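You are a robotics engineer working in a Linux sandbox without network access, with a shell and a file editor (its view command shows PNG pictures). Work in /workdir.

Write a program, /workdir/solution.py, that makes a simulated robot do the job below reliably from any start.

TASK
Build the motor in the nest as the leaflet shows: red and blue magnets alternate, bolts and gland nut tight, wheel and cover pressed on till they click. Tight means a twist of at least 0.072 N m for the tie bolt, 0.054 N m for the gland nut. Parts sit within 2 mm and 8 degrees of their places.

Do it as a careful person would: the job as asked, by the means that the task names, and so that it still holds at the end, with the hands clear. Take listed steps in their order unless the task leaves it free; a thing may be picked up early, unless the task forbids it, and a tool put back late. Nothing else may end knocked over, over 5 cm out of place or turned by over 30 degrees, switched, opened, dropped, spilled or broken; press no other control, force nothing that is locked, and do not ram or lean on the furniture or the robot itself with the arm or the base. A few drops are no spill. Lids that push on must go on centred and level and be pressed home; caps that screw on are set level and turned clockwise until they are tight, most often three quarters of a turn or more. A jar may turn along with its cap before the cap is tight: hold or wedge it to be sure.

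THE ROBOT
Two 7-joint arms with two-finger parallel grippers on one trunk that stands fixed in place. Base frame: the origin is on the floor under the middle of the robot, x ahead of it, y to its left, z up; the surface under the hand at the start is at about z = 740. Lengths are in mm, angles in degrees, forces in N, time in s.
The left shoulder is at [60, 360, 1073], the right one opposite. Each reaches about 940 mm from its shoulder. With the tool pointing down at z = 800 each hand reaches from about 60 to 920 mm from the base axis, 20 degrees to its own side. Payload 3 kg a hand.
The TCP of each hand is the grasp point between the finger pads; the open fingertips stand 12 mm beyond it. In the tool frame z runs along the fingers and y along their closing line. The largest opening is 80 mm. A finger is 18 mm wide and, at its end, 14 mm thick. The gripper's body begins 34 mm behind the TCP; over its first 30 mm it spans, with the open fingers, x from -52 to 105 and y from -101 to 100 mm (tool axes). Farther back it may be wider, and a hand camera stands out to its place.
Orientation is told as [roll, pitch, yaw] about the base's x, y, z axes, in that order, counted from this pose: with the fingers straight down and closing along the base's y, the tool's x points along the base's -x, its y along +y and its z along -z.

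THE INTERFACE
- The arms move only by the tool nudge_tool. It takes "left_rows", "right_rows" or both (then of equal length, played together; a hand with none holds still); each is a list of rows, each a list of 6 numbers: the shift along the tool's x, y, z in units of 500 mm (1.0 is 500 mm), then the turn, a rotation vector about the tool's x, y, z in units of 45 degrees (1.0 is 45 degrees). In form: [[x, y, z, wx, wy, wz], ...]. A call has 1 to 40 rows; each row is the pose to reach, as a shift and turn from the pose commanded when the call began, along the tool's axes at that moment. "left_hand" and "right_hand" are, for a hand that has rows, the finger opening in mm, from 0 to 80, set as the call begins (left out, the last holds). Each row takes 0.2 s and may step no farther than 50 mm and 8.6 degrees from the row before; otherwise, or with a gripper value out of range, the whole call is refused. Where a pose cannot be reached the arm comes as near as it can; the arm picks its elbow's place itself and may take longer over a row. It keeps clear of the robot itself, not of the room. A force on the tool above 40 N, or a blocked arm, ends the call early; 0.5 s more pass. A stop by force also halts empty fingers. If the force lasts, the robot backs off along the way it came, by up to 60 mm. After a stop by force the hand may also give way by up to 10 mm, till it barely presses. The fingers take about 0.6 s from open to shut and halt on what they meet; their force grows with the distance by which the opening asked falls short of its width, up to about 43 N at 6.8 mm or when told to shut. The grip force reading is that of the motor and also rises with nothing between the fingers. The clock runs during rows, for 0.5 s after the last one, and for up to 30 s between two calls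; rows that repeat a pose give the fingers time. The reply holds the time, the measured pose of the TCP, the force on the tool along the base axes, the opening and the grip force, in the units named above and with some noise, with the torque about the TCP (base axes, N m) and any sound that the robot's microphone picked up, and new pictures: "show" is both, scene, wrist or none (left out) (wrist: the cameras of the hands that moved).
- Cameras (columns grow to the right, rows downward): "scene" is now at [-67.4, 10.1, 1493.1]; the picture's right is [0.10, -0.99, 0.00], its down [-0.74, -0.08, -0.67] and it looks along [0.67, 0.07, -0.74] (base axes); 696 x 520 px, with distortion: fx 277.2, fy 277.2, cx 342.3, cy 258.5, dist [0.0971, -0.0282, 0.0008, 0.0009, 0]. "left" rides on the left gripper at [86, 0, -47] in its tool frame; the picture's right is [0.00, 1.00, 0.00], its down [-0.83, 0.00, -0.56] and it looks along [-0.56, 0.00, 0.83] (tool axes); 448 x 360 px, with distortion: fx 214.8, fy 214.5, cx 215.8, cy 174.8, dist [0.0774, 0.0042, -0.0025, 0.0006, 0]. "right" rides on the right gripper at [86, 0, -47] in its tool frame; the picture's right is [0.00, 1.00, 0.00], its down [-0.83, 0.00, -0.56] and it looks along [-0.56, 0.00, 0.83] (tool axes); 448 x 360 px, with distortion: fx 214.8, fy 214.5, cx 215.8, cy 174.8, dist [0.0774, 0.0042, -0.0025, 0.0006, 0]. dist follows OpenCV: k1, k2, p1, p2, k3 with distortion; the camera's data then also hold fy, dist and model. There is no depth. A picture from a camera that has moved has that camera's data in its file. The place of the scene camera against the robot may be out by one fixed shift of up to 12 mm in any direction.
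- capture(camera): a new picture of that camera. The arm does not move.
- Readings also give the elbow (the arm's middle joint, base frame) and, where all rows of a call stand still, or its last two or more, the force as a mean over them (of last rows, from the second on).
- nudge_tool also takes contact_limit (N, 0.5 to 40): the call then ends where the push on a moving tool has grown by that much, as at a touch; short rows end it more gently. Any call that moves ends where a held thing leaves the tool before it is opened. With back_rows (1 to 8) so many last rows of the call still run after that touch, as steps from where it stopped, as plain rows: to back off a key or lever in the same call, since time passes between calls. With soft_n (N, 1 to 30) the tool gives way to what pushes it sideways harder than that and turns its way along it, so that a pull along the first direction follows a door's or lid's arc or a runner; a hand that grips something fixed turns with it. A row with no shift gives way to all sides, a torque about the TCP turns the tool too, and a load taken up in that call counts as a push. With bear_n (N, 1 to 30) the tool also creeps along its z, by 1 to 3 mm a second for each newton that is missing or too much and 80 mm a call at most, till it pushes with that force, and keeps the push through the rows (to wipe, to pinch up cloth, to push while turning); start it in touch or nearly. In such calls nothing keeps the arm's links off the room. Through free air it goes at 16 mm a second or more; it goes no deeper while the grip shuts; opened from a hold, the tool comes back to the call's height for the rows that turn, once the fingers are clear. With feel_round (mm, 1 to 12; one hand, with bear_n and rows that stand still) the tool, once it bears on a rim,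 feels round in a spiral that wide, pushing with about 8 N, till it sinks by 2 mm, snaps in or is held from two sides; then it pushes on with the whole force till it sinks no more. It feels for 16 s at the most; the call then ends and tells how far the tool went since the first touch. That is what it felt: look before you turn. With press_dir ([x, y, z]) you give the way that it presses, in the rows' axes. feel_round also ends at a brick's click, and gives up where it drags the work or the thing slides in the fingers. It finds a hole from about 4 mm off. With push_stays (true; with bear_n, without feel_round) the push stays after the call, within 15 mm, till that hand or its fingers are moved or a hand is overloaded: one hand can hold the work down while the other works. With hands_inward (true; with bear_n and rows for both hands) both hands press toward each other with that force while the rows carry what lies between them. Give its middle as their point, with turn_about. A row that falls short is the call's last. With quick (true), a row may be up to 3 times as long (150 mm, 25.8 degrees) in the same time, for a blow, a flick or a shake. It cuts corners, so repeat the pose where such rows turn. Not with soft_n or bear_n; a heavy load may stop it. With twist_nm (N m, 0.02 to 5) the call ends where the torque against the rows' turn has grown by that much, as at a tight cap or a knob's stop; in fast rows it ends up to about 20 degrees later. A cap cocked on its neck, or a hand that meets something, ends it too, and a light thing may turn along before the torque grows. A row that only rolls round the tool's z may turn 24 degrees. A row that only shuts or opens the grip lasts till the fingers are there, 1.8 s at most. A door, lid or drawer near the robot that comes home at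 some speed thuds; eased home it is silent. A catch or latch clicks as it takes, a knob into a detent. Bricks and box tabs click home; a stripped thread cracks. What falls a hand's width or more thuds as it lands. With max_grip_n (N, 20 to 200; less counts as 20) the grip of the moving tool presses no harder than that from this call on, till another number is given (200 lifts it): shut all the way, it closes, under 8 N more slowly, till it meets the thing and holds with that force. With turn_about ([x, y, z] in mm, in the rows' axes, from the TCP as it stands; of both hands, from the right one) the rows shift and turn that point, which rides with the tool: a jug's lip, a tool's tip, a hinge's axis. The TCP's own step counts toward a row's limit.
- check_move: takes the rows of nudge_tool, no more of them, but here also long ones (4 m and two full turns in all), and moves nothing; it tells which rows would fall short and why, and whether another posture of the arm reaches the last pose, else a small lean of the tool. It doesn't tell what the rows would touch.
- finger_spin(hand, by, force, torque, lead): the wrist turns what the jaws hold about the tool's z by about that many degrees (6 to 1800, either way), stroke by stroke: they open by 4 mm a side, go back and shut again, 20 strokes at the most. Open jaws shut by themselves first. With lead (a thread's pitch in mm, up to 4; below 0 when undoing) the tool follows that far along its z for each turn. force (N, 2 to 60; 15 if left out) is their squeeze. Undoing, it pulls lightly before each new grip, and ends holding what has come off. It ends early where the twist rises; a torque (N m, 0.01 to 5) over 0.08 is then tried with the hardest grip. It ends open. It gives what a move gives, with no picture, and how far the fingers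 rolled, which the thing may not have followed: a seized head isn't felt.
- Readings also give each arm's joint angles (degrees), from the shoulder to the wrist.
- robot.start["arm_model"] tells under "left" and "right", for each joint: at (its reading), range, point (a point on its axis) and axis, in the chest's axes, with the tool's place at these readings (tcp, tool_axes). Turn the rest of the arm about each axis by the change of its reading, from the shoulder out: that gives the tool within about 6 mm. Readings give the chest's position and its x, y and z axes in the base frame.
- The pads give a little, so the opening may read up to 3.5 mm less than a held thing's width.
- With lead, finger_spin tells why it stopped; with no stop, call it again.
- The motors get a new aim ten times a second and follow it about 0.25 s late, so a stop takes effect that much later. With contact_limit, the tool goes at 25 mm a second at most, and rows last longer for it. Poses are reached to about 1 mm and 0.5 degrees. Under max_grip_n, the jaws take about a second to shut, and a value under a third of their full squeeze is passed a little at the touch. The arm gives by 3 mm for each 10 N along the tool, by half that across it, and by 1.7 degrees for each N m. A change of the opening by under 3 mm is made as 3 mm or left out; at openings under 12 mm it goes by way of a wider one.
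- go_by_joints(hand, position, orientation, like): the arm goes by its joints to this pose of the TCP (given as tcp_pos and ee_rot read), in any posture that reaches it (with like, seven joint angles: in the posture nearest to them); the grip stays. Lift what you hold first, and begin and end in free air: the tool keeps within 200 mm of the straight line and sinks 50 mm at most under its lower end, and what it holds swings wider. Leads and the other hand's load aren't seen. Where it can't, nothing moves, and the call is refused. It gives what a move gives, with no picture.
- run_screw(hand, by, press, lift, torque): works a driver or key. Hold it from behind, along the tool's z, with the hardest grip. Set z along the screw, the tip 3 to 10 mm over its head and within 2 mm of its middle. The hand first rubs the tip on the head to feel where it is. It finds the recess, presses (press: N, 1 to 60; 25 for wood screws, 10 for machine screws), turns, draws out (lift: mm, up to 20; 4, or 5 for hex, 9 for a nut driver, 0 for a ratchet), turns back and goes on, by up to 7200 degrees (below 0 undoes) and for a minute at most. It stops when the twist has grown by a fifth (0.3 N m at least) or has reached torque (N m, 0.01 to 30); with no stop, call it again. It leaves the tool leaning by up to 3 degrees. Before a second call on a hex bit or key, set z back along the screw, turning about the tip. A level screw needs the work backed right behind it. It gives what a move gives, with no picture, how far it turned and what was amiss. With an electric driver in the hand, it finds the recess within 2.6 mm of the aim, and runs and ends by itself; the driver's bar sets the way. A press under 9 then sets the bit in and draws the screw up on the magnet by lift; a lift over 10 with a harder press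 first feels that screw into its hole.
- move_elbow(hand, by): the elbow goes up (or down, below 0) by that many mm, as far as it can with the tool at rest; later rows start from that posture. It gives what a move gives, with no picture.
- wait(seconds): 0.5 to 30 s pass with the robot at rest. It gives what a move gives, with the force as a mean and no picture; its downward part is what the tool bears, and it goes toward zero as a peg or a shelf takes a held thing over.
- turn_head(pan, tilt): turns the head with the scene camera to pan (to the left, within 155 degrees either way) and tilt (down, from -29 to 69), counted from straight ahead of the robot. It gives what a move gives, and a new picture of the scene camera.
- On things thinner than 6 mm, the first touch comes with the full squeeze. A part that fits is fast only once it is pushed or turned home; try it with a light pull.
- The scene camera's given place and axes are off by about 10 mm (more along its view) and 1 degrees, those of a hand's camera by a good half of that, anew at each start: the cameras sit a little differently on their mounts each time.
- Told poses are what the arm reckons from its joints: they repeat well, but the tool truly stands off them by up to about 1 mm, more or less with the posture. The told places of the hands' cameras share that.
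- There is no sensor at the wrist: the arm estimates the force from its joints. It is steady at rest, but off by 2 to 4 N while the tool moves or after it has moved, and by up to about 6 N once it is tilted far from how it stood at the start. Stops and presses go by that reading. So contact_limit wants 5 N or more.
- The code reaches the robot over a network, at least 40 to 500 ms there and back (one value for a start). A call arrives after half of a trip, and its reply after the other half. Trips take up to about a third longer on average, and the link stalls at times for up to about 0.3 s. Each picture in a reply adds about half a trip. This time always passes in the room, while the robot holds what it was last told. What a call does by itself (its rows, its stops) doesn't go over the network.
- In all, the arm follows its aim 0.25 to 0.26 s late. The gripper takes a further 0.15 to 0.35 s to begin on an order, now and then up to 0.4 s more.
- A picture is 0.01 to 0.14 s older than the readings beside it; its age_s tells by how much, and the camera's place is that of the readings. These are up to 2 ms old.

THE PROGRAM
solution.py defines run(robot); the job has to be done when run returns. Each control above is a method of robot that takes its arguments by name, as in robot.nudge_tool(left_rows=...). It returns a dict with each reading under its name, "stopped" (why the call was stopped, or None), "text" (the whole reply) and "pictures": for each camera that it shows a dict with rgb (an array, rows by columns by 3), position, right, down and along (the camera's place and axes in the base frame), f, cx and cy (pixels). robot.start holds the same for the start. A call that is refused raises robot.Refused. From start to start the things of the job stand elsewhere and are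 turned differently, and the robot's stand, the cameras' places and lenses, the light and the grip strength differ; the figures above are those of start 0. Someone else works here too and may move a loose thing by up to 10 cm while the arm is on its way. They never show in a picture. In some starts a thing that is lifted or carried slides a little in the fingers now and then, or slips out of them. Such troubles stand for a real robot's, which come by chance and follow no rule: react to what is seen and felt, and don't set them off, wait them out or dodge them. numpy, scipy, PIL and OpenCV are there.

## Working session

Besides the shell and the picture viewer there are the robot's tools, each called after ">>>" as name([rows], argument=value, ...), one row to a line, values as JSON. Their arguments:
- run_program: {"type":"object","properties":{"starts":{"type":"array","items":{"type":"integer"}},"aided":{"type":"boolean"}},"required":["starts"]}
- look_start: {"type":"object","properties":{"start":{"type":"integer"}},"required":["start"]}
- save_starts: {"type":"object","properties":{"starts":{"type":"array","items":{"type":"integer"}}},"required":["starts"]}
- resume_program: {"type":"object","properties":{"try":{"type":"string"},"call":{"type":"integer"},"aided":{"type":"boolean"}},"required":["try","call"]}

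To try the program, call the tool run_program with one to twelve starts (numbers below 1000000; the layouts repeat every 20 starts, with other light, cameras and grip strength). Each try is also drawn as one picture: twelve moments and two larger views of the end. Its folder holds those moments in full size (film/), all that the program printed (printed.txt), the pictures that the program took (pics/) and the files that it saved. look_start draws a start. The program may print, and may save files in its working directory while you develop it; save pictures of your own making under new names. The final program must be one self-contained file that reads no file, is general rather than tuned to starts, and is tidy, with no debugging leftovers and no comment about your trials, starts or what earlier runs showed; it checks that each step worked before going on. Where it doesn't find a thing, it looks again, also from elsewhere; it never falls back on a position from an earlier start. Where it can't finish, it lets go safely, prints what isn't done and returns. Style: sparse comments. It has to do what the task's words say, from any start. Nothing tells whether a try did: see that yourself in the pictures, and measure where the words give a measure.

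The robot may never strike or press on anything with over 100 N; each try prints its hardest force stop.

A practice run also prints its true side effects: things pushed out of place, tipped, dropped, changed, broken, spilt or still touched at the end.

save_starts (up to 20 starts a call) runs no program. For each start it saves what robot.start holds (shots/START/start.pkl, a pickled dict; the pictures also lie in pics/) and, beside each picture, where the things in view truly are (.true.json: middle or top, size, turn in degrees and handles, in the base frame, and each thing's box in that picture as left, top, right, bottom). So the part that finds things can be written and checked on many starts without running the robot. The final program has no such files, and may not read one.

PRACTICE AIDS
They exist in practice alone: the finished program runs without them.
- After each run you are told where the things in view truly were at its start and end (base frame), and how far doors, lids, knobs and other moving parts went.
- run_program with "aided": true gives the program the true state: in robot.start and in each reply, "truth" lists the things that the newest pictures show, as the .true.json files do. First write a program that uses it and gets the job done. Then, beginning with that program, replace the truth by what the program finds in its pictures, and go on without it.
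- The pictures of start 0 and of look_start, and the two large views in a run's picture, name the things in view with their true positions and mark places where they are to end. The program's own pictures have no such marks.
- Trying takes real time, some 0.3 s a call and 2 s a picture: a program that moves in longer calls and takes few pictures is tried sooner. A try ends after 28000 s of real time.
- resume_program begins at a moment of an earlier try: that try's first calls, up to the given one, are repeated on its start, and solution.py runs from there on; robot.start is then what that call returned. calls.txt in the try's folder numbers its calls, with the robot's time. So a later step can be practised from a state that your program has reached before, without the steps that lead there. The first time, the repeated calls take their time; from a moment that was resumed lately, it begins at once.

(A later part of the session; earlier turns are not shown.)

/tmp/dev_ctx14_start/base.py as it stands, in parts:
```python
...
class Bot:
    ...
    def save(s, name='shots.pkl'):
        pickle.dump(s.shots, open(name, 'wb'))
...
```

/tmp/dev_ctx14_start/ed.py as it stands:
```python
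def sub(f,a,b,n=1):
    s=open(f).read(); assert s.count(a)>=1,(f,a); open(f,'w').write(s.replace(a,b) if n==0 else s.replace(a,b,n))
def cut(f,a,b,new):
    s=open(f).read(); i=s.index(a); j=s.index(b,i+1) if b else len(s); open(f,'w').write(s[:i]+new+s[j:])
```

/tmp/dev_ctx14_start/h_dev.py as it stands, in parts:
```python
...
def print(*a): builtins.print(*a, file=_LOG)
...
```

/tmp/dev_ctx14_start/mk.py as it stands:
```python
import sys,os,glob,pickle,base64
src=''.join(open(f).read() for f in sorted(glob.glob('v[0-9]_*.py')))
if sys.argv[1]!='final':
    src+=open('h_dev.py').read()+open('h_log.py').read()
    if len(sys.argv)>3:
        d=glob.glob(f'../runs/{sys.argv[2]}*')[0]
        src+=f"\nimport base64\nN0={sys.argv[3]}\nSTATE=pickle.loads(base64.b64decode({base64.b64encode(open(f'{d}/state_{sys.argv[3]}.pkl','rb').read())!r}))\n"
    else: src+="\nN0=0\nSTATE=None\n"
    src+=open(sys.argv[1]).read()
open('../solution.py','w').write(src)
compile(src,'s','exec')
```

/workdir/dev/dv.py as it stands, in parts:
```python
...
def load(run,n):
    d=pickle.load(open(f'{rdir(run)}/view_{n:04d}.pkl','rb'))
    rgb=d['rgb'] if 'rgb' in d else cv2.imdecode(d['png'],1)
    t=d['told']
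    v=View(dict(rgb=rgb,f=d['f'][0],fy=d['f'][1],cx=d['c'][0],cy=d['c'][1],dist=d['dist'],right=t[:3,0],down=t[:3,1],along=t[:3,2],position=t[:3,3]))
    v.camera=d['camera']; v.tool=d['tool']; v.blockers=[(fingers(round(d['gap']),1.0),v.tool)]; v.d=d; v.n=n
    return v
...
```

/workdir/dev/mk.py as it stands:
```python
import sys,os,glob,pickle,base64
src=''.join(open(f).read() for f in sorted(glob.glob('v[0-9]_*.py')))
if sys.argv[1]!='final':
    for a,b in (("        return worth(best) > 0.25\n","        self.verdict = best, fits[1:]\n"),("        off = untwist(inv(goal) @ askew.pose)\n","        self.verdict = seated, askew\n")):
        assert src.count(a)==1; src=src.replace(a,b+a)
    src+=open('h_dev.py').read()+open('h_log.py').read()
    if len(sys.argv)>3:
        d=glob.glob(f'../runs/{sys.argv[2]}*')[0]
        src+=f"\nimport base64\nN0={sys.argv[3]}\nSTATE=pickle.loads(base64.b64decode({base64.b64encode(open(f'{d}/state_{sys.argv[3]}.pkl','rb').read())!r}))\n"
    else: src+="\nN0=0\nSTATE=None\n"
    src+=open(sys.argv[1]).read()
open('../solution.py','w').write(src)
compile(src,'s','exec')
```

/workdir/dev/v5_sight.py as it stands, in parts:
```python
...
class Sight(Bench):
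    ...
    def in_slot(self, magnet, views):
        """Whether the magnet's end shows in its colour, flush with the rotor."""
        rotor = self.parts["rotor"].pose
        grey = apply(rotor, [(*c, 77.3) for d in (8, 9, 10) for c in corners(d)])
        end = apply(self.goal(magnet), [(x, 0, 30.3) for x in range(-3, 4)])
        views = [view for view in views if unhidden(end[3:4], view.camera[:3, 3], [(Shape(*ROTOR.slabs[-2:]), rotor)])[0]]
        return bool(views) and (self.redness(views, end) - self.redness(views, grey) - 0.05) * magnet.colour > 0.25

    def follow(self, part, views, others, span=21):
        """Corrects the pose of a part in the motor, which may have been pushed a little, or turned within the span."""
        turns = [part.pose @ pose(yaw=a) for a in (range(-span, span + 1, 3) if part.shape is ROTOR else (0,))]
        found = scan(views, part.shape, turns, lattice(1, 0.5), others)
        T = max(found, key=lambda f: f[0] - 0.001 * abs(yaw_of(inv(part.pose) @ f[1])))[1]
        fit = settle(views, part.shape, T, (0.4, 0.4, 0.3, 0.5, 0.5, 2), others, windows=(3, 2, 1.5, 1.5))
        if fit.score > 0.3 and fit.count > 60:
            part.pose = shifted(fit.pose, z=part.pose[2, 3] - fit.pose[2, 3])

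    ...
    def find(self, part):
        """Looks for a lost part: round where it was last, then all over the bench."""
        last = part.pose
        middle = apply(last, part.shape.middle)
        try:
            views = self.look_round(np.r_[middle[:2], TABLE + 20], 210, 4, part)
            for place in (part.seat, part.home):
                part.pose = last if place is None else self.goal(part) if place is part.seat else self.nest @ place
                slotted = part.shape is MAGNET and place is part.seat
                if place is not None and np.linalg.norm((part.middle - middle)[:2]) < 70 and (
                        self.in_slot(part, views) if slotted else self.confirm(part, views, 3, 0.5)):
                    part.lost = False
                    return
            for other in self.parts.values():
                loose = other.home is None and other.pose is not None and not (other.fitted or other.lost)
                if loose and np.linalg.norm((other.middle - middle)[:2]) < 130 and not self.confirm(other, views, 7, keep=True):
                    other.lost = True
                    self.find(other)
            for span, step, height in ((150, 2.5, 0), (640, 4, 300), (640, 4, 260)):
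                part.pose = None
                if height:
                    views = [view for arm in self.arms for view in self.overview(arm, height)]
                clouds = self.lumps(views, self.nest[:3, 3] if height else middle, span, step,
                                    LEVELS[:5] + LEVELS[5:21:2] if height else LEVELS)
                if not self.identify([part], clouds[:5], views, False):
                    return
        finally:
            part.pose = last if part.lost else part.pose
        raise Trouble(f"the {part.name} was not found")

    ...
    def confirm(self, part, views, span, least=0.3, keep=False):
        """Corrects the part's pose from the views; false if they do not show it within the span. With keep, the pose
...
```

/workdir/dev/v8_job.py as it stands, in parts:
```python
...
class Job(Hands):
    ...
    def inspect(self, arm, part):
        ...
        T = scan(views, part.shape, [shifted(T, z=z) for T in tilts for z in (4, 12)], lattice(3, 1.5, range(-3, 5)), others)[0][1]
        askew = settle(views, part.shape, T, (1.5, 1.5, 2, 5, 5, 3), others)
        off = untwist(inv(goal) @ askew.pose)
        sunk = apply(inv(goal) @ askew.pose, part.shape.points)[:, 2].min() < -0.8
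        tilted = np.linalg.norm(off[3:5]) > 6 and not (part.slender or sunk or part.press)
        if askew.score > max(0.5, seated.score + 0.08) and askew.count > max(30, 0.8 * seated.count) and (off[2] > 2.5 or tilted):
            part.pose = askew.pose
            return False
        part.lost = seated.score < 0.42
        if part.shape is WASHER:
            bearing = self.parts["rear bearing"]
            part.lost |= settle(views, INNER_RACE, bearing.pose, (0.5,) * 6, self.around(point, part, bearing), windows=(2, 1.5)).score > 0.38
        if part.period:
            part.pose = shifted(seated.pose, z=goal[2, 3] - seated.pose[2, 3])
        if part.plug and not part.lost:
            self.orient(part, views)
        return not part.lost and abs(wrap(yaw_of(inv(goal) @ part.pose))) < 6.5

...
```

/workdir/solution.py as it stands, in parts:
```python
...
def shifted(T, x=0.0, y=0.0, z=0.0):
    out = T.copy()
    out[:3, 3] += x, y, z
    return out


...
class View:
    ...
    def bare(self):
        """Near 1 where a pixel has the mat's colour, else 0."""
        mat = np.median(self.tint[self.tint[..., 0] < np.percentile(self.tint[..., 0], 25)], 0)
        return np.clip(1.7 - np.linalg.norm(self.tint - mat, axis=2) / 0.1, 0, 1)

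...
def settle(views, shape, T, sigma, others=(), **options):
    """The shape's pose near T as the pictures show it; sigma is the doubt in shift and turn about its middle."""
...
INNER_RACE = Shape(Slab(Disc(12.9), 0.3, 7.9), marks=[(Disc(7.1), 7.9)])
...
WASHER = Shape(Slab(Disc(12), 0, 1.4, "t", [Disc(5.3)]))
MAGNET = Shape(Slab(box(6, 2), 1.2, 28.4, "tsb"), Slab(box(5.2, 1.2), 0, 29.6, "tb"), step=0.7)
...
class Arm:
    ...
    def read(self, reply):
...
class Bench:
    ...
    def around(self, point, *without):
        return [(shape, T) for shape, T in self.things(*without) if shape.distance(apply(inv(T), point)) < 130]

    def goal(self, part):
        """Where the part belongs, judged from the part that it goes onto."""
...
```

>>> run_program(starts=[400,401,402,403,404,405,406,407,408,409,410,411])

```text
start 400: the program ran to its end; ended at 1296 s after 385 calls; force stops 0; side effects: none; picture: runs/039_start400/film.png
truly, at the start (base frame, mm): front flange middle [596.0, 248.0, 747.0], turned -81.0 degrees; wound stator middle [731.0, 636.0, 766.0], turned -71.0 degrees; rear shield middle [785.0, 540.0, 752.0], turned 77.0 degrees; slotted rotor middle [476.0, 78.0, 797.0], turned -7.0 degrees; sealed bearing middle [700.0, 361.0, 761.0], turned -90.0 degrees; sealed bearing middle [700.0, 419.0, 761.0], turned -90.0 degrees; balance ring middle [700.0, 477.0, 761.0], turned -90.0 degrees; preload washer middle [700.0, 535.0, 758.0], turned -90.0 degrees; red magnet middle [570.0, 34.0, 759.0], turned -90.0 degrees; blue magnet middle [570.0, -38.0, 759.0], turned -90.0 degrees; red magnet middle [570.0, -2.0, 759.0], turned -90.0 degrees; blue magnet middle [570.0, -74.0, 759.0], turned -90.0 degrees; hall board middle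 [585.0, -160.0, 761.0], turned -90.0 degrees; tie bolt middle [725.0, 59.0, 779.0], turned -90.0 degrees; tie bolt middle [725.0, 23.0, 779.0], turned -90.0 degrees; tie bolt middle [725.0, -13.0, 779.0], turned -90.0 degrees
truly, at the end (base frame, mm): front flange middle [620.0, 150.0, 784.0], turned -90.0 degrees; wound stator middle [618.0, 150.0, 814.0], turned -90.0 degrees; rear shield middle [620.0, 150.0, 849.0], turned 90.0 degrees; tie bolt middle [643.0, 173.0, 819.0], turned -110.0 degrees; tie bolt middle [596.0, 173.0, 819.0], turned 110.0 degrees; tie bolt middle [596.0, 126.0, 819.0], turned -177.0 degrees; tie bolt middle [643.0, 126.0, 819.0], turned 140.0 degrees; encoder cover middle [620.0, 150.0, 866.0], turned -159.0 degrees; gland nut middle [620.0, 150.0, 885.0], turned 32.0 degrees; cross screwdriver middle [720.0, -244.0, 841.0], turned -90.0 degrees
the motor is built

start 401: the program ran to its end; ended at 1725 s after 466 calls; force stops 0; side effects: none; picture: runs/039_start401/film.png
truly, at the start (base frame, mm): front flange middle [503.0, -61.0, 747.0], turned -89.0 degrees; wound stator middle [666.0, 546.0, 766.0], turned 24.0 degrees; rear shield middle [635.0, 359.0, 752.0], turned 159.0 degrees; slotted rotor middle [659.0, 242.0, 797.0], turned -158.0 degrees; sealed bearing middle [750.0, 311.0, 761.0], turned -90.0 degrees; sealed bearing middle [750.0, 369.0, 761.0], turned -90.0 degrees; balance ring middle [750.0, 427.0, 761.0], turned -90.0 degrees; preload washer middle [750.0, 485.0, 758.0], turned -90.0 degrees; red magnet middle [620.0, -16.0, 759.0], turned -90.0 degrees; blue magnet middle [620.0, -88.0, 759.0], turned -90.0 degrees; red magnet middle [620.0, -52.0, 759.0], turned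 -90.0 degrees; blue magnet middle [620.0, -124.0, 759.0], turned -90.0 degrees; hall board middle [635.0, -210.0, 761.0], turned -90.0 degrees; tie bolt middle [775.0, 9.0, 779.0], turned -90.0 degrees; tie bolt middle [775.0, -27.0, 779.0], turned -90.0 degrees; tie bolt middle [775.0, -63.0, 779.0], turned -90.0 degrees
truly, at the end (base frame, mm): front flange middle [670.0, 100.0, 784.0], turned -89.0 degrees; wound stator middle [668.0, 99.0, 814.0], turned -90.0 degrees; rear shield middle [671.0, 100.0, 849.0], turned -179.0 degrees; tie bolt middle [693.0, 123.0, 819.0], turned 172.0 degrees; tie bolt middle [646.0, 123.0, 819.0], turned 51.0 degrees; tie bolt middle [647.0, 76.0, 819.0], turned 147.0 degrees; tie bolt middle [694.0, 77.0, 819.0], turned 135.0 degrees; encoder cover middle [671.0, 100.0, 866.0], turned 106.0 degrees; gland nut middle [671.0, 100.0, 885.0], turned 28.0 degrees
the stator is not where it was
the motor is built

start 402: the program ran to its end; ended at 1523 s after 436 calls; force stops 0; side effects: none; picture: runs/039_start402/film.png
truly, at the start (base frame, mm): front flange middle [860.0, -36.0, 747.0], turned 23.0 degrees; wound stator middle [614.0, 393.0, 766.0], turned 19.0 degrees; rear shield middle [443.0, 85.0, 752.0], turned -21.0 degrees; slotted rotor middle [755.0, 418.0, 797.0], turned 124.0 degrees; sealed bearing middle [800.0, 161.0, 761.0], turned -90.0 degrees; sealed bearing middle [800.0, 219.0, 761.0], turned -90.0 degrees; balance ring middle [800.0, 277.0, 761.0], turned -90.0 degrees; preload washer middle [799.0, 335.0, 758.0], turned -94.0 degrees; red magnet middle [670.0, -166.0, 759.0], turned -90.0 degrees; blue magnet middle [670.0, -238.0, 759.0], turned -90.0 degrees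; red magnet middle [670.0, -202.0, 759.0], turned -90.0 degrees; blue magnet middle [670.0, -274.0, 759.0], turned -90.0 degrees; hall board middle [685.0, -360.0, 761.0], turned -90.0 degrees; tie bolt middle [825.0, -141.0, 779.0], turned -90.0 degrees; tie bolt middle [825.0, -177.0, 779.0], turned -90.0 degrees; tie bolt middle [825.0, -213.0, 779.0], turned -90.0 degrees
truly, at the end (base frame, mm): front flange middle [720.0, -50.0, 784.0], turned -1.0 degrees; wound stator middle [717.0, -50.0, 814.0], turned -91.0 degrees; rear shield middle [720.0, -50.0, 849.0], turned -1.0 degrees; slotted rotor middle [720.0, -50.0, 809.0], turned 90.0 degrees; preload washer middle [720.0, -50.0, 846.0], turned -135.0 degrees; hall board middle [720.0, -51.0, 858.0], turned -91.0 degrees; tie bolt middle [744.0, -27.0, 819.0], turned 49.0 degrees; tie bolt middle [697.0, -27.0, 819.0], turned 89.0 degrees; tie bolt middle [696.0, -74.0, 819.0], turned 135.0 degrees; tie bolt middle [743.0, -74.0, 819.0], turned 131.0 degrees; encoder wheel middle [720.0, -50.0, 864.0], turned -40.0 degrees; encoder cover middle [720.0, -50.0, 866.0], turned -92.0 degrees; gland nut middle [720.0, -50.0, 885.0], turned -127.0 degrees
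truly, parts that move: way bar (green end pushed in: it drives in; red: o slides from -5 (shut) to 5 (open) mm: 5 at the start, 5 to 5 on the way, 5 at the end; electric cross screwdriver shaft turns from 0 (shut) to 360 (open) degrees: -0 at the start, -0 to -0 on the way, -0 at the end
the balance ring slipped out of the left hand
the motor is built

start 403: the program ran to its end; ended at 1524 s after 414 calls; force stops 0; side effects: none; picture: runs/039_start403/film.png
truly, at the start (base frame, mm): front flange middle [745.0, 54.0, 747.0], turned -174.0 degrees; wound stator middle [770.0, 483.0, 766.0], turned 69.0 degrees; rear shield middle [493.0, 400.0, 752.0], turned 144.0 degrees; slotted rotor middle [565.0, 24.0, 803.0], turned -96.0 degrees; sealed bearing middle [700.0, 211.0, 761.0], turned -90.0 degrees; sealed bearing middle [700.0, 269.0, 761.0], turned -90.0 degrees; balance ring middle [700.0, 327.0, 761.0], turned -90.0 degrees; preload washer middle [701.0, 384.0, 758.0], turned -90.0 degrees; red magnet middle [570.0, -116.0, 759.0], turned -90.0 degrees; blue magnet middle [570.0, -188.0, 759.0], turned -90.0 degrees; red magnet middle [570.0, -152.0, 759.0], turned -90.0 degrees; blue magnet middle [570.0, -224.0, 759.0], turned -90.0 degrees; hall board middle [585.0, -310.0, 761.0], turned -90.0 degrees; tie bolt middle [725.0, -91.0, 779.0], turned -90.0 degrees; tie bolt middle [725.0, -127.0, 779.0], turned -90.0 degrees; tie bolt middle [725.0, -163.0, 779.0], turned -90.0 degrees
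truly, at the end (base frame, mm): front flange middle [620.0, 0.0, 784.0], turned 180.0 degrees; wound stator middle [618.0, -1.0, 814.0], turned -91.0 degrees; rear shield middle [619.0, 0.0, 849.0], turned 90.0 degrees; slotted rotor middle [620.0, 0.0, 809.0], turned -90.0 degrees; preload washer middle [620.0, -1.0, 846.0], turned -123.0 degrees; hall board middle [619.0, -1.0, 858.0], turned -90.0 degrees; tie bolt middle [643.0, 23.0, 819.0], turned 51.0 degrees; tie bolt middle [596.0, 23.0, 819.0], turned 106.0 degrees; tie bolt middle [596.0, -24.0, 819.0], turned 166.0 degrees; tie bolt middle [643.0, -24.0, 819.0], turned 131.0 degrees; encoder wheel middle [620.0, 0.0, 864.0], turned -146.0 degrees; encoder cover middle [619.0, 0.0, 866.0], turned 105.0 degrees; gland nut middle [619.0, 0.0, 885.0], turned 113.0 degrees; electric cross screwdriver middle [722.0, -307.0, 899.0], turned -90.0 degrees; cross screwdriver middle [720.0, -394.0, 841.0], turned -90.0 degrees; way bar (green end pushed in: it drives in; red: o middle [716.0, -307.0, 849.0], slid to 5.0 (shut -5.0, open 5.0)
truly, parts that move: way bar (green end pushed in: it drives in; red: o slides from -5 (shut) to 5 (open) mm: 5 at the start, 5 to 5 on the way, 5 at the end
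the motor is built

start 404: the program ran to its end; ended at 1360 s after 381 calls; force stops 0; side effects: none; picture: runs/039_start404/film.png
truly, at the start (base frame, mm): front flange middle [514.0, 90.0, 747.0], turned -45.0 degrees; wound stator middle [621.0, -22.0, 766.0], turned -8.0 degrees; rear shield middle [905.0, 293.0, 752.0], turned 80.0 degrees; slotted rotor middle [582.0, 314.0, 797.0], turned -66.0 degrees; sealed bearing middle [800.0, 161.0, 761.0], turned -90.0 degrees; sealed bearing middle [800.0, 219.0, 761.0], turned -90.0 degrees; balance ring middle [800.0, 277.0, 761.0], turned -90.0 degrees; preload washer middle [800.0, 335.0, 758.0], turned -90.0 degrees; red magnet middle [670.0, -166.0, 759.0], turned -90.0 degrees; blue magnet middle [670.0, -238.0, 759.0], turned -90.0 degrees; red magnet middle [670.0, -202.0, 759.0], turned -90.0 degrees; blue magnet middle [670.0, -274.0, 759.0], turned -90.0 degrees; hall board middle [685.0, -360.0, 761.0], turned -90.0 degrees; tie bolt middle [825.0, -141.0, 779.0], turned -90.0 degrees; tie bolt middle [825.0, -177.0, 779.0], turned -90.0 degrees; tie bolt middle [825.0, -213.0, 779.0], turned -90.0 degrees
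truly, at the end (base frame, mm): front flange middle [720.0, -50.0, 784.0], turned -90.0 degrees; wound stator middle [718.0, -50.0, 814.0], turned -90.0 degrees; rear shield middle [720.0, -50.0, 849.0], turned 90.0 degrees; tie bolt middle [743.0, -27.0, 819.0], turned 147.0 degrees; tie bolt middle [696.0, -26.0, 819.0], turned 102.0 degrees; tie bolt middle [696.0, -73.0, 819.0], turned 141.0 degrees; tie bolt middle [743.0, -74.0, 819.0], turned 120.0 degrees; encoder wheel middle [720.0, -50.0, 864.0], turned 38.0 degrees; encoder cover middle [720.0, -50.0, 866.0], turned -140.0 degrees; gland nut middle [720.0, -50.0, 885.0], turned -105.0 degrees
truly, parts that move: way bar (green end pushed in: it drives in; red: o slides from -5 (shut) to 5 (open) mm: 5 at the start, 5 to 5 on the way, 5 at the end; electric cross screwdriver shaft turns from 0 (shut) to 360 (open) degrees: 0 at the start, -6488.4 to 0 on the way, -6488.4 at the end
the motor is built

start 405: the program ran to its end; ended at 1581 s after 415 calls; force stops 0; side effects: none; picture: runs/039_start405/film.png
truly, at the start (base frame, mm): front flange middle [793.0, 25.0, 747.0], turned -1.0 degrees; wound stator middle [638.0, 310.0, 766.0], turned 174.0 degrees; rear shield middle [871.0, 302.0, 752.0], turned 138.0 degrees; slotted rotor middle [692.0, 395.0, 797.0], turned -175.0 degrees; sealed bearing middle [750.0, 211.0, 761.0], turned -90.0 degrees; sealed bearing middle [750.0, 269.0, 761.0], turned -90.0 degrees; balance ring middle [750.0, 327.0, 761.0], turned -90.0 degrees; preload washer middle [750.0, 385.0, 758.0], turned -90.0 degrees; red magnet middle [620.0, -116.0, 759.0], turned -90.0 degrees; blue magnet middle [620.0, -188.0, 759.0], turned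 -90.0 degrees; red magnet middle [620.0, -152.0, 759.0], turned -90.0 degrees; blue magnet middle [620.0, -224.0, 759.0], turned -90.0 degrees; hall board middle [635.0, -310.0, 761.0], turned -90.0 degrees; tie bolt middle [775.0, -91.0, 779.0], turned -90.0 degrees; tie bolt middle [775.0, -127.0, 779.0], turned -90.0 degrees; tie bolt middle [775.0, -163.0, 779.0], turned -90.0 degrees
truly, at the end (base frame, mm): front flange middle [670.0, 0.0, 784.0], turned -1.0 degrees; wound stator middle [668.0, 0.0, 814.0], turned -91.0 degrees; rear shield middle [670.0, 0.0, 849.0], turned 180.0 degrees; slotted rotor middle [670.0, 0.0, 809.0], turned 180.0 degrees; preload washer middle [670.0, 0.0, 846.0], turned -149.0 degrees; hall board middle [670.0, 0.0, 858.0], turned -90.0 degrees; tie bolt middle [694.0, 23.0, 819.0], turned 76.0 degrees; tie bolt middle [647.0, 24.0, 819.0], turned 119.0 degrees; tie bolt middle [646.0, -23.0, 819.0], turned 148.0 degrees; tie bolt middle [693.0, -24.0, 819.0], turned 112.0 degrees; encoder wheel middle [670.0, 0.0, 864.0], turned 148.0 degrees; encoder cover middle [670.0, 0.0, 866.0], turned 65.0 degrees; gland nut middle [670.0, 0.0, 885.0], turned 110.0 degrees
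truly, parts that move: way bar (green end pushed in: it drives in; red: o slides from -5 (shut) to 5 (open) mm: 5 at the start, 5 to 5 on the way, 5 at the end; electric cross screwdriver shaft turns from 0 (shut) to 360 (open) degrees: 0 at the start, 0 to 0 on the way, 0 at the end
the stator slipped out of the left hand
the motor is built

start 406: the program ran to its end; ended at 1072 s after 327 calls; force stops 0; side effects: none; picture: runs/039_start406/film.png
truly, at the start (base frame, mm): front flange middle [732.0, 419.0, 747.0], turned -8.0 degrees; wound stator middle [521.0, 296.0, 766.0], turned 133.0 degrees; rear shield middle [365.0, 402.0, 752.0], turned -51.0 degrees; slotted rotor middle [814.0, 367.0, 797.0], turned -44.0 degrees; sealed bearing middle [650.0, 261.0, 761.0], turned -90.0 degrees; sealed bearing middle [650.0, 319.0, 761.0], turned -90.0 degrees; balance ring middle [650.0, 377.0, 761.0], turned -90.0 degrees; preload washer middle [650.0, 436.0, 758.0], turned -77.0 degrees; red magnet middle [520.0, -66.0, 759.0], turned -90.0 degrees; blue magnet middle [520.0, -138.0, 759.0], turned -90.0 degrees; red magnet middle [520.0, -102.0, 759.0], turned -90.0 degrees; blue magnet middle [520.0, -174.0, 759.0], turned -90.0 degrees; hall board middle [535.0, -260.0, 761.0], turned -90.0 degrees; tie bolt middle [675.0, -41.0, 779.0], turned -90.0 degrees; tie bolt middle [675.0, -77.0, 779.0], turned -90.0 degrees; tie bolt middle [675.0, -113.0, 779.0], turned -90.0 degrees
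truly, at the end (base frame, mm): front flange middle [570.0, 50.0, 784.0], turned 0.0 degrees; wound stator middle [567.0, 49.0, 814.0], turned -90.0 degrees; rear shield middle [365.0, 402.0, 752.0], turned -51.0 degrees; slotted rotor middle [570.0, 49.0, 809.0], turned -91.0 degrees; sealed bearing middle [570.0, 49.0, 841.0], turned -123.0 degrees; balance ring middle [570.0, 49.0, 833.0], turned -123.0 degrees; preload washer middle [305.0, 159.0, 741.0], turned 146.0 degrees; hall board middle [535.0, -260.0, 761.0], turned -90.0 degrees; tie bolt middle [675.0, -41.0, 779.0], turned -90.0 degrees; tie bolt middle [675.0, -77.0, 779.0], turned -90.0 degrees; tie bolt middle [675.0, -113.0, 779.0], turned -90.0 degrees; tie bolt middle [675.0, -149.0, 779.0], turned -90.0 degrees; encoder wheel middle [616.0, -260.0, 745.0], turned -139.0 degrees; encoder cover middle [474.0, 99.0, 756.0], turned 154.0 degrees; gland nut middle [607.0, -35.0, 748.0], turned 107.0 degrees; electric cross screwdriver middle [669.0, -258.0, 899.0], turned -90.0 degrees
the flange slipped out of the left hand
the washer slipped out of the left hand
the washer does not sit in its place
the washer does not sit in its place
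the washer does not sit in its place
the washer does not sit in its place
the washer does not sit in its place
the washer does not sit in its place
the washer does not sit in its place
not done: washer fitted, shield fitted, bolt 1 fitted, bolt 2 fitted, bolt 3 fitted, bolt 4 fitted, bolt 1 tightened, bolt 2 tightened, bolt 3 tightened, bolt 4 tightened, driver put back, hall board fitted, wheel pressed on, cover pressed on, gland nut screwed on

start 407: the program ran to its end; ended at 1260 s after 363 calls; force stops 0; side effects: none; picture: runs/039_start407/film.png
truly, at the start (base frame, mm): front flange middle [728.0, 173.0, 747.0], turned -111.0 degrees; wound stator middle [447.0, -13.0, 766.0], turned -12.0 degrees; rear shield middle [718.0, 383.0, 752.0], turned 88.0 degrees; slotted rotor middle [682.0, 14.0, 797.0], turned 161.0 degrees; sealed bearing middle [650.0, 211.0, 761.0], turned -90.0 degrees; sealed bearing middle [650.0, 269.0, 761.0], turned -90.0 degrees; balance ring middle [650.0, 327.0, 761.0], turned -90.0 degrees; preload washer middle [650.0, 385.0, 758.0], turned -90.0 degrees; red magnet middle [520.0, -116.0, 759.0], turned -90.0 degrees; blue magnet middle [520.0, -188.0, 759.0], turned -90.0 degrees; red magnet middle [520.0, -152.0, 759.0], turned -90.0 degrees; blue magnet middle [520.0, -224.0, 759.0], turned -90.0 degrees; hall board middle [535.0, -310.0, 761.0], turned -90.0 degrees; tie bolt middle [675.0, -91.0, 779.0], turned -90.0 degrees; tie bolt middle [675.0, -127.0, 779.0], turned -90.0 degrees; tie bolt middle [675.0, -163.0, 779.0], turned -90.0 degrees
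truly, at the end (base frame, mm): front flange middle [570.0, 0.0, 784.0], turned -90.0 degrees; wound stator middle [568.0, 0.0, 814.0], turned -90.0 degrees; rear shield middle [571.0, 0.0, 849.0], turned 91.0 degrees; slotted rotor middle [570.0, -1.0, 809.0], turned 178.0 degrees; preload washer middle [570.0, -1.0, 846.0], turned -121.0 degrees; hall board middle [571.0, 0.0, 858.0], turned -89.0 degrees; tie bolt middle [593.0, 23.0, 819.0], turned 76.0 degrees; tie bolt middle [546.0, 23.0, 819.0], turned 29.0 degrees; tie bolt middle [547.0, -24.0, 819.0], turned 148.0 degrees; tie bolt middle [594.0, -24.0, 819.0], turned -69.0 degrees; encoder wheel middle [570.0, -1.0, 864.0], turned -100.0 degrees; encoder cover middle [571.0, 0.0, 866.0], turned -171.0 degrees; gland nut middle [571.0, 0.0, 885.0], turned 141.0 degrees; electric cross screwdriver middle [667.0, -306.0, 899.0], turned -90.0 degrees; cross screwdriver middle [670.0, -394.0, 841.0], turned -90.0 degrees; way bar (green end pushed in: it drives in; red: o middle [663.0, -307.0, 848.0], slid to 5.0 (shut -5.0, open 5.0)
truly, parts that move: way bar (green end pushed in: it drives in; red: o slides from -5 (shut) to 5 (open) mm: 5 at the start, 5 to 5 on the way, 5 at the end; electric cross screwdriver shaft turns from 0 (shut) to 360 (open) degrees: 0 at the start, 0 to 0 on the way, 0 at the end
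the motor is built

start 408: the program ran to its end; ended at 1366 s after 395 calls; force stops 0; side effects: none; picture: runs/039_start408/film.png
truly, at the start (base frame, mm): front flange middle [571.0, 22.0, 747.0], turned 102.0 degrees; wound stator middle [483.0, 374.0, 766.0], turned 86.0 degrees; rear shield middle [633.0, 241.0, 752.0], turned -130.0 degrees; slotted rotor middle [847.0, 305.0, 797.0], turned -102.0 degrees; sealed bearing middle [750.0, 261.0, 761.0], turned -90.0 degrees; sealed bearing middle [750.0, 319.0, 761.0], turned -90.0 degrees; balance ring middle [750.0, 377.0, 761.0], turned -90.0 degrees; preload washer middle [750.0, 435.0, 758.0], turned -90.0 degrees; red magnet middle [620.0, -66.0, 759.0], turned -90.0 degrees; blue magnet middle [620.0, -138.0, 759.0], turned -90.0 degrees; red magnet middle [620.0, -102.0, 759.0], turned -90.0 degrees; blue magnet middle [620.0, -174.0, 759.0], turned -90.0 degrees; hall board middle [635.0, -260.0, 761.0], turned -90.0 degrees; tie bolt middle [775.0, -41.0, 779.0], turned -90.0 degrees; tie bolt middle [775.0, -77.0, 779.0], turned -90.0 degrees; tie bolt middle [775.0, -113.0, 779.0], turned -90.0 degrees
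truly, at the end (base frame, mm): front flange middle [670.0, 50.0, 784.0], turned 89.0 degrees; wound stator middle [667.0, 50.0, 814.0], turned -91.0 degrees; rear shield middle [670.0, 50.0, 849.0], turned -91.0 degrees; tie bolt middle [694.0, 73.0, 819.0], turned 71.0 degrees; tie bolt middle [647.0, 74.0, 819.0], turned 50.0 degrees; tie bolt middle [646.0, 27.0, 819.0], turned 127.0 degrees; tie bolt middle [693.0, 26.0, 819.0], turned 132.0 degrees; encoder cover middle [670.0, 50.0, 866.0], turned -39.0 degrees; gland nut middle [670.0, 50.0, 885.0], turned -93.0 degrees
the motor is built

start 409: the program ran to its end; ended at 1568 s after 409 calls; force stops 0; side effects: none; picture: runs/039_start409/film.png
truly, at the start (base frame, mm): front flange middle [432.0, 396.0, 747.0], turned 0.0 degrees; wound stator middle [493.0, 283.0, 766.0], turned 150.0 degrees; rear shield middle [595.0, 463.0, 752.0], turned -99.0 degrees; slotted rotor middle [455.0, 85.0, 797.0], turned -26.0 degrees; sealed bearing middle [700.0, 311.0, 761.0], turned -90.0 degrees; sealed bearing middle [700.0, 368.0, 761.0], turned -88.0 degrees; balance ring middle [700.0, 427.0, 761.0], turned -90.0 degrees; preload washer middle [700.0, 485.0, 758.0], turned -90.0 degrees; red magnet middle [570.0, -16.0, 759.0], turned -90.0 degrees; blue magnet middle [570.0, -88.0, 759.0], turned -90.0 degrees; red magnet middle [570.0, -52.0, 759.0], turned -90.0 degrees; blue magnet middle [570.0, -124.0, 759.0], turned -90.0 degrees; hall board middle [585.0, -210.0, 761.0], turned -90.0 degrees; tie bolt middle [725.0, 9.0, 779.0], turned -90.0 degrees; tie bolt middle [725.0, -27.0, 779.0], turned -90.0 degrees; tie bolt middle [725.0, -63.0, 779.0], turned -90.0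 degrees
truly, at the end (base frame, mm): front flange middle [620.0, 99.0, 784.0], turned 0.0 degrees; wound stator middle [618.0, 100.0, 814.0], turned -90.0 degrees; rear shield middle [620.0, 99.0, 849.0], turned -90.0 degrees; tie bolt middle [643.0, 123.0, 819.0], turned -115.0 degrees; tie bolt middle [596.0, 123.0, 819.0], turned 115.0 degrees; tie bolt middle [596.0, 76.0, 819.0], turned 141.0 degrees; tie bolt middle [643.0, 76.0, 819.0], turned 132.0 degrees; encoder cover middle [620.0, 99.0, 866.0], turned 11.0 degrees; gland nut middle [620.0, 99.0, 885.0], turned -118.0 degrees; cross screwdriver middle [720.0, -294.0, 841.0], turned -90.0 degrees; electric cross screwdriver middle [721.0, -207.0, 899.0], turned -90.0 degrees
truly, parts that move: electric cross screwdriver shaft turns from 0 (shut) to 360 (open) degrees: 0 at the start, 0 to 0 on the way, 0 at the end; way bar (green end pushed in: it drives in; red: o slides from -5 (shut) to 5 (open) mm: 5 at the start, 5 to 5 on the way, 5 at the end
the motor is built

start 410: the program ran to its end; ended at 1362 s after 390 calls; force stops 0; side effects: none; picture: runs/039_start410/film.png
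truly, at the start (base frame, mm): front flange middle [641.0, 559.0, 747.0], turned 171.0 degrees; wound stator middle [880.0, 458.0, 766.0], turned 60.0 degrees; rear shield middle [852.0, 562.0, 752.0], turned -166.0 degrees; slotted rotor middle [830.0, 76.0, 797.0], turned -34.0 degrees; sealed bearing middle [750.0, 311.0, 761.0], turned -90.0 degrees; sealed bearing middle [750.0, 369.0, 761.0], turned -90.0 degrees; balance ring middle [750.0, 427.0, 761.0], turned -90.0 degrees; preload washer middle [750.0, 485.0, 758.0], turned -90.0 degrees; red magnet middle [620.0, -16.0, 759.0], turned -90.0 degrees; blue magnet middle [620.0, -88.0, 759.0], turned -90.0 degrees; red magnet middle [620.0, -52.0, 759.0], turned -90.0 degrees; blue magnet middle [620.0, -124.0, 759.0], turned -90.0 degrees; hall board middle [635.0, -210.0, 761.0], turned -90.0 degrees; tie bolt middle [775.0, 9.0, 779.0], turned -90.0 degrees; tie bolt middle [775.0, -27.0, 779.0], turned -90.0 degrees; tie bolt middle [775.0, -63.0, 779.0], turned -90.0 degrees
truly, at the end (base frame, mm): front flange middle [670.0, 100.0, 784.0], turned 180.0 degrees; wound stator middle [668.0, 100.0, 814.0], turned -91.0 degrees; rear shield middle [669.0, 100.0, 849.0], turned 179.0 degrees; tie bolt middle [693.0, 123.0, 819.0], turned -133.0 degrees; tie bolt middle [646.0, 123.0, 819.0], turned 54.0 degrees; tie bolt middle [646.0, 76.0, 819.0], turned 154.0 degrees; tie bolt middle [693.0, 76.0, 819.0], turned -42.0 degrees; encoder cover middle [669.0, 100.0, 866.0], turned 9.0 degrees; gland nut middle [669.0, 100.0, 885.0], turned 154.0 degrees
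truly, parts that move: way bar (green end pushed in: it drives in; red: o slides from -5 (shut) to 5 (open) mm: 5 at the start, 5 to 5 on the way, 5 at the end; electric cross screwdriver shaft turns from 0 (shut) to 360 (open) degrees: 0 at the start, 0 to 0 on the way, 0 at the end
the motor is built

start 411: the program ran to its end; ended at 1738 s after 502 calls; force stops 1, the hardest at 40 N; side effects: none; picture: runs/039_start411/film.png
truly, at the start (base frame, mm): front flange middle [570.0, 337.0, 747.0], turned -144.0 degrees; wound stator middle [521.0, 110.0, 766.0], turned -104.0 degrees; rear shield middle [447.0, 473.0, 752.0], turned 45.0 degrees; slotted rotor middle [819.0, 342.0, 797.0], turned 142.0 degrees; sealed bearing middle [750.0, 361.0, 761.0], turned -90.0 degrees; sealed bearing middle [750.0, 419.0, 761.0], turned -90.0 degrees; balance ring middle [750.0, 477.0, 761.0], turned -90.0 degrees; preload washer middle [750.0, 535.0, 758.0], turned -90.0 degrees; red magnet middle [620.0, 34.0, 759.0], turned -90.0 degrees; blue magnet middle [620.0, -38.0, 759.0], turned -90.0 degrees; red magnet middle [620.0, -2.0, 759.0], turned -90.0 degrees; blue magnet middle [620.0, -74.0, 759.0], turned -90.0 degrees; hall board middle [635.0, -160.0, 761.0], turned -90.0 degrees; tie bolt middle [775.0, 59.0, 779.0], turned -90.0 degrees; tie bolt middle [775.0, 23.0, 779.0], turned -90.0 degrees; tie bolt middle [775.0, -13.0, 779.0], turned -90.0 degrees
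truly, at the end (base frame, mm): front flange middle [670.0, 150.0, 784.0], turned -180.0 degrees; wound stator middle [668.0, 150.0, 814.0], turned -90.0 degrees; rear shield middle [670.0, 150.0, 849.0], turned 0.0 degrees; tie bolt middle [693.0, 173.0, 819.0], turned -103.0 degrees; tie bolt middle [646.0, 173.0, 819.0], turned 117.0 degrees; tie bolt middle [647.0, 126.0, 819.0], turned 174.0 degrees; tie bolt middle [694.0, 126.0, 819.0], turned -102.0 degrees; encoder cover middle [670.0, 150.0, 866.0], turned -93.0 degrees; gland nut middle [670.0, 150.0, 885.0], turned 134.0 degrees
truly, parts that move: electric cross screwdriver shaft turns from 0 (shut) to 360 (open) degrees: 0 at the start, 0 to 0 on the way, 0 at the end; way bar (green end pushed in: it drives in; red: o slides from -5 (shut) to 5 (open) mm: 5 at the start, 5 to 5 on the way, 5 at the end
the stator slipped out of the left hand
the hall board does not sit in its place
the motor is built
```

```bash
cd /workdir/dev; grep -c . /tmp/r_all.txt; grep -v "^ok" /tmp/r_all.txt | cut -c1-150; ls ../runs/039_start411/pics | tail -3; cat ../runs/039_start411/calls.txt | head -3; grep -v -E "nudge_tool$|move_elbow|go_by_joints$" ../runs/039_start411/calls.txt | head -20
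```

```text
156
BAD 033 319 222 shield 183 0.08 (was 0.72 t0.1) (187.0,147.0,30.1 y145.2 t90.2) true [199. 152.  12.] 0.0 8s
BAD 036 326 131 rotor 13 0.02 (was 0.39 t89.4) (179.9,123.4,16.3 y-88.3 t89.8) true [205. 112.  16.] 90.0 7s
BAD 036 331 308 stator 6368 0.76 (was 0.76 t0.1) (-137.8,-47.6,52.2 y-152.3 t179.9) true [-139.  -47.   26.] 0.0 5s
BAD 036 339 101 driver 8820 0.27 (was 0.24 t179.0) (95.3,-254.2,5.1 y-89.8 t21.1) true [  89. -205.  151.] 9.0 14s
BAD 037 343 404 driver 16879 0.51 (was 0.32 t78.6) (-179.8,-122.6,71.9 y154.5 t102.3) true [ -18. -185.   34.] 78.0 13s
BAD 037 347 211 stator 8521 0.59 (was 0.59 t0.1) (-137.7,39.5,-0.0 y15.3 t0.1) true [-140.   39.   26.] 180.0 3s
BAD 038 372 348 driver 20493 0.54 (was 0.62 t77.0) (118.5,-231.1,2.6 y-1.5 t76.7) true [ -33. -226.   37.] 77.0 11s
563_left.png
564_left.json
564_left.png
1 0.8 s nudge_tool
2 2.8 s go_by_joints
3 3.5 s nudge_tool
5 7.5 s turn_head
400 1275.7 s run_screw
403 1329.4 s run_screw
406 1362.2 s run_screw
409 1390.5 s run_screw
412 1420.5 s run_screw
498 1726.6 s finger_spin
```

View /workdir/runs/039_start406/film.png

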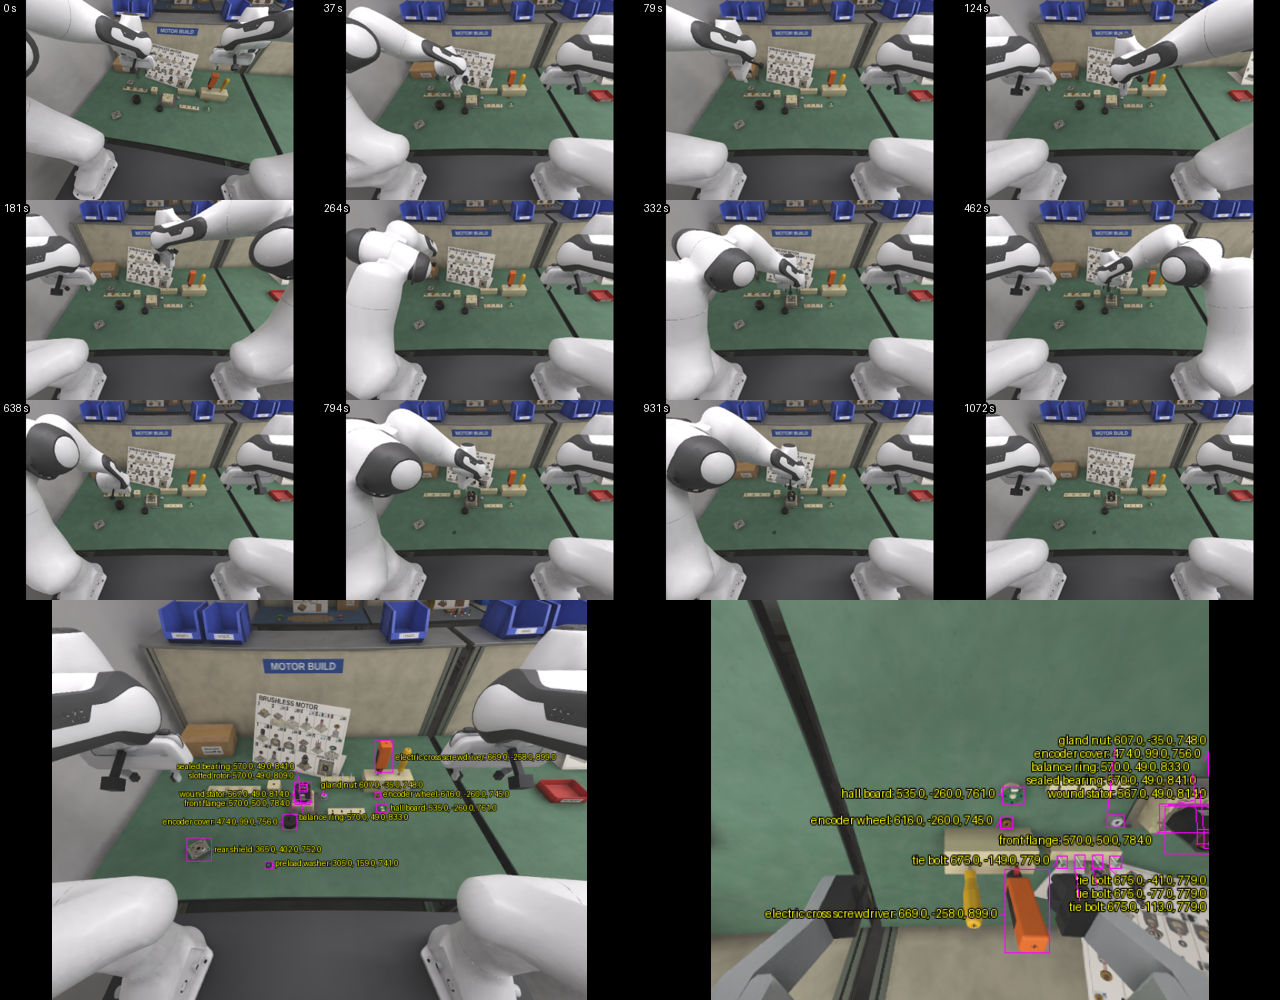

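```bash
cd /workdir/dev; cp ../solution.py /tmp/solution_039.py; cat > /tmp/e.py <<'E'
exec(open('/workdir/dev/ed.py').read())
cut('v8_job.py','''        part.lost = seated.score < 0.42
''','''        if part.period:
            part.pose = shifted(seated''','''        part.lost = seated.score < 0.42 or self.uncovered(part, views)
''')
sub('v5_sight.py','''    def follow(self, part''','''    def uncovered(self, part, views):
        """Whether the part is the washer, and the bearing, whose rim looks like it, shows bare."""
        bearing = self.parts["rear bearing"]
        others = self.around(bearing.middle, part, bearing)
        return part.shape is WASHER and settle(views, INNER_RACE, bearing.pose, (0.5,) * 6, others, windows=(2, 1.5)).score > 0.38

    def follow(self, part''')
cut('v5_sight.py','''            for place in (part.seat, part.home):''','''            for other in self.parts.values():''','''            for place in (part.seat, part.home):
                seated = place is part.seat
                part.pose = last if place is None else self.goal(part) if seated else self.nest @ place
                if place is None or np.linalg.norm((part.middle - middle)[:2]) > 70 or seated and self.uncovered(part, views):
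                    continue
                if self.in_slot(part, views) if seated and part.shape is MAGNET else self.confirm(part, views, 3, 0.5):
                    part.lost = False
                    return
''')
sub('v5_sight.py','''        bearing = self.parts["rear bearing"]
        others = self.around(bearing.middle, part, bearing)
        return part.shape is WASHER and settle(''','''        if part.shape is not WASHER:
            return False
        bearing = self.parts["rear bearing"]
        others = self.around(bearing.middle, part, bearing)
        return settle(''')
E
python3 /tmp/e.py; cat x1.py x2.py > x.py; python3 mk.py x.py
```

```text
(no output)
```

>>> run_program(starts=[406,411], aided=true)

```text
start 406: the program ran to its end; ended at 1408 s after 388 calls; force stops 0; side effects: none; picture: runs/040_start406/film.png
truly, at the start (base frame, mm): front flange middle [732.0, 419.0, 747.0], turned -8.0 degrees; wound stator middle [521.0, 296.0, 766.0], turned 133.0 degrees; rear shield middle [365.0, 402.0, 752.0], turned -51.0 degrees; slotted rotor middle [814.0, 367.0, 797.0], turned -44.0 degrees; sealed bearing middle [650.0, 261.0, 761.0], turned -90.0 degrees; sealed bearing middle [650.0, 319.0, 761.0], turned -90.0 degrees; balance ring middle [650.0, 377.0, 761.0], turned -90.0 degrees; preload washer middle [650.0, 436.0, 758.0], turned -77.0 degrees; red magnet middle [520.0, -66.0, 759.0], turned -90.0 degrees; blue magnet middle [520.0, -138.0, 759.0], turned -90.0 degrees; red magnet middle [520.0, -102.0, 759.0], turned -90.0 degrees; blue magnet middle [520.0, -174.0, 759.0], turned -90.0 degrees; hall board middle [535.0, -260.0, 761.0], turned -90.0 degrees; tie bolt middle [675.0, -41.0, 779.0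], turned -90.0 degrees; tie bolt middle [675.0, -77.0, 779.0], turned -90.0 degrees; tie bolt middle [675.0, -113.0, 779.0], turned -90.0 degrees
truly, at the end (base frame, mm): front flange middle [570.0, 50.0, 784.0], turned 0.0 degrees; wound stator middle [567.0, 49.0, 814.0], turned -89.0 degrees; rear shield middle [569.0, 49.0, 849.0], turned -90.0 degrees; tie bolt middle [593.0, 73.0, 819.0], turned 140.0 degrees; tie bolt middle [546.0, 73.0, 819.0], turned 116.0 degrees; tie bolt middle [546.0, 26.0, 819.0], turned 139.0 degrees; tie bolt middle [593.0, 26.0, 819.0], turned -166.0 degrees; encoder cover middle [569.0, 49.0, 866.0], turned 154.0 degrees; gland nut middle [569.0, 49.0, 885.0], turned -169.0 degrees; electric cross screwdriver middle [673.0, -256.0, 899.0], turned -90.0 degrees; cross screwdriver middle [670.0, -344.0, 841.0], turned -90.0 degrees; way bar (green end pushed in: it drives in; red: o middle [667.0, -257.0, 849.0], slid to 5.0 (shut -5.0, open 5.0); electric cross screwdriver shaft middle [670.0, -257.0, 795.0], turned to -6504.0 degrees (shut 0.0, open 360.0)
truly, parts that move: way bar (green end pushed in: it drives in; red: o slides from -5 (shut) to 5 (open) mm: 5 at the start, 5 to 5 on the way, 5 at the end; electric cross screwdriver shaft turns from 0 (shut) to 360 (open) degrees: 0 at the start, -6504 to 0 on the way, -6504 at the end
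the motor is built t=1408

start 411: the program ran to its end; ended at 1353 s after 396 calls; force stops 0; side effects: none; picture: runs/040_start411/film.png
truly, at the start (base frame, mm): front flange middle [570.0, 337.0, 747.0], turned -144.0 degrees; wound stator middle [521.0, 110.0, 766.0], turned -104.0 degrees; rear shield middle [447.0, 473.0, 752.0], turned 45.0 degrees; slotted rotor middle [819.0, 342.0, 797.0], turned 142.0 degrees; sealed bearing middle [750.0, 361.0, 761.0], turned -90.0 degrees; sealed bearing middle [750.0, 419.0, 761.0], turned -90.0 degrees; balance ring middle [750.0, 477.0, 761.0], turned -90.0 degrees; preload washer middle [750.0, 535.0, 758.0], turned -90.0 degrees; red magnet middle [620.0, 34.0, 759.0], turned -90.0 degrees; blue magnet middle [620.0, -38.0, 759.0], turned -90.0 degrees; red magnet middle [620.0, -2.0, 759.0], turned -90.0 degrees; blue magnet middle [620.0, -74.0, 759.0], turned -90.0 degrees; hall board middle [635.0, -160.0, 761.0], turned -90.0 degrees; tie bolt middle [775.0, 59.0, 779.0], turned -90.0 degrees; tie bolt middle [775.0, 23.0, 779.0], turned -90.0 degrees; tie bolt middle [775.0, -13.0, 779.0], turned -90.0 degrees
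truly, at the end (base frame, mm): front flange middle [670.0, 150.0, 784.0], turned -180.0 degrees; wound stator middle [668.0, 150.0, 814.0], turned -89.0 degrees; rear shield middle [670.0, 150.0, 849.0], turned 0.0 degrees; tie bolt middle [693.0, 173.0, 819.0], turned -103.0 degrees; tie bolt middle [646.0, 173.0, 819.0], turned 111.0 degrees; tie bolt middle [647.0, 126.0, 819.0], turned 151.0 degrees; tie bolt middle [694.0, 126.0, 819.0], turned 5.0 degrees; encoder cover middle [670.0, 150.0, 866.0], turned -89.0 degrees; gland nut middle [670.0, 150.0, 885.0], turned 149.0 degrees
truly, parts that move: electric cross screwdriver shaft turns from 0 (shut) to 360 (open) degrees: 0 at the start, 0 to 0 on the way, 0 at the end; way bar (green end pushed in: it drives in; red: o slides from -5 (shut) to 5 (open) mm: 5 at the start, 5 to 5 on the way, 5 at the end
the motor is built t=1353
```

```bash
cd /workdir/runs/039_start411; python3 - <<'E'
import glob,json
from PIL import Image, ImageDraw
fs=sorted(glob.glob('pics/*.png'))[-34:-10]
print(list(json.load(open(fs[0][:-4]+'.json')).keys()))
W=Image.new('RGB',(6*260,4*220))
for i,f in enumerate(fs):
    j=json.load(open(f[:-4]+'.json')); im=Image.open(f).convert('RGB').rotate(180).crop((74,30,374,290)).resize((260,220))
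    ImageDraw.Draw(im).text((3,3),f[5:-4]+' '+str([round(x) for x in j.get('position',[0])]),fill=(255,255,0)); W.paste(im,(i%6*260,i//6*220))
W.save('/tmp/a.png')
E
sed -n '412,470p' calls.txt | awk '{printf "%s:%s%s ", $1,$2,($4=="nudge_tool"?"":substr($4,1,5))}'
```

```text
['position', 'right', 'down', 'along', 'f', 'cx', 'cy', 'fy', 'dist', 'model', 'age_s']
412:1420.5run_s 413:1425.3 414:1436.0 415:1438.3 416:1440.0 417:1440.8 418:1443.8 419:1447.1 420:1449.3 421:1451.0 422:1451.8 423:1454.5 424:1457.2 425:1459.3 426:1461.1 427:1461.8 428:1464.6 429:1469.6 430:1470.9 431:1474.6 432:1476.3 433:1478.6 434:1485.0 435:1490.1 436:1491.6 437:1493.1 438:1495.1 439:1500.6 440:1501.8 441:1503.2 442:1505.2 443:1507.7 444:1512.2 445:1515.3 446:1519.0go_by 447:1524.1 448:1529.3 449:1530.9 450:1532.5 451:1534.6 452:1537.2 453:1538.5 454:1539.9 455:1541.9 456:1544.3 457:1548.6 458:1556.3 459:1561.8 460:1563.3 461:1564.9 462:1566.9 463:1573.3 464:1574.6 465:1576.0 466:1578.3 467:1579.9 468:1582.1 469:1583.7 470:1585.2 
```

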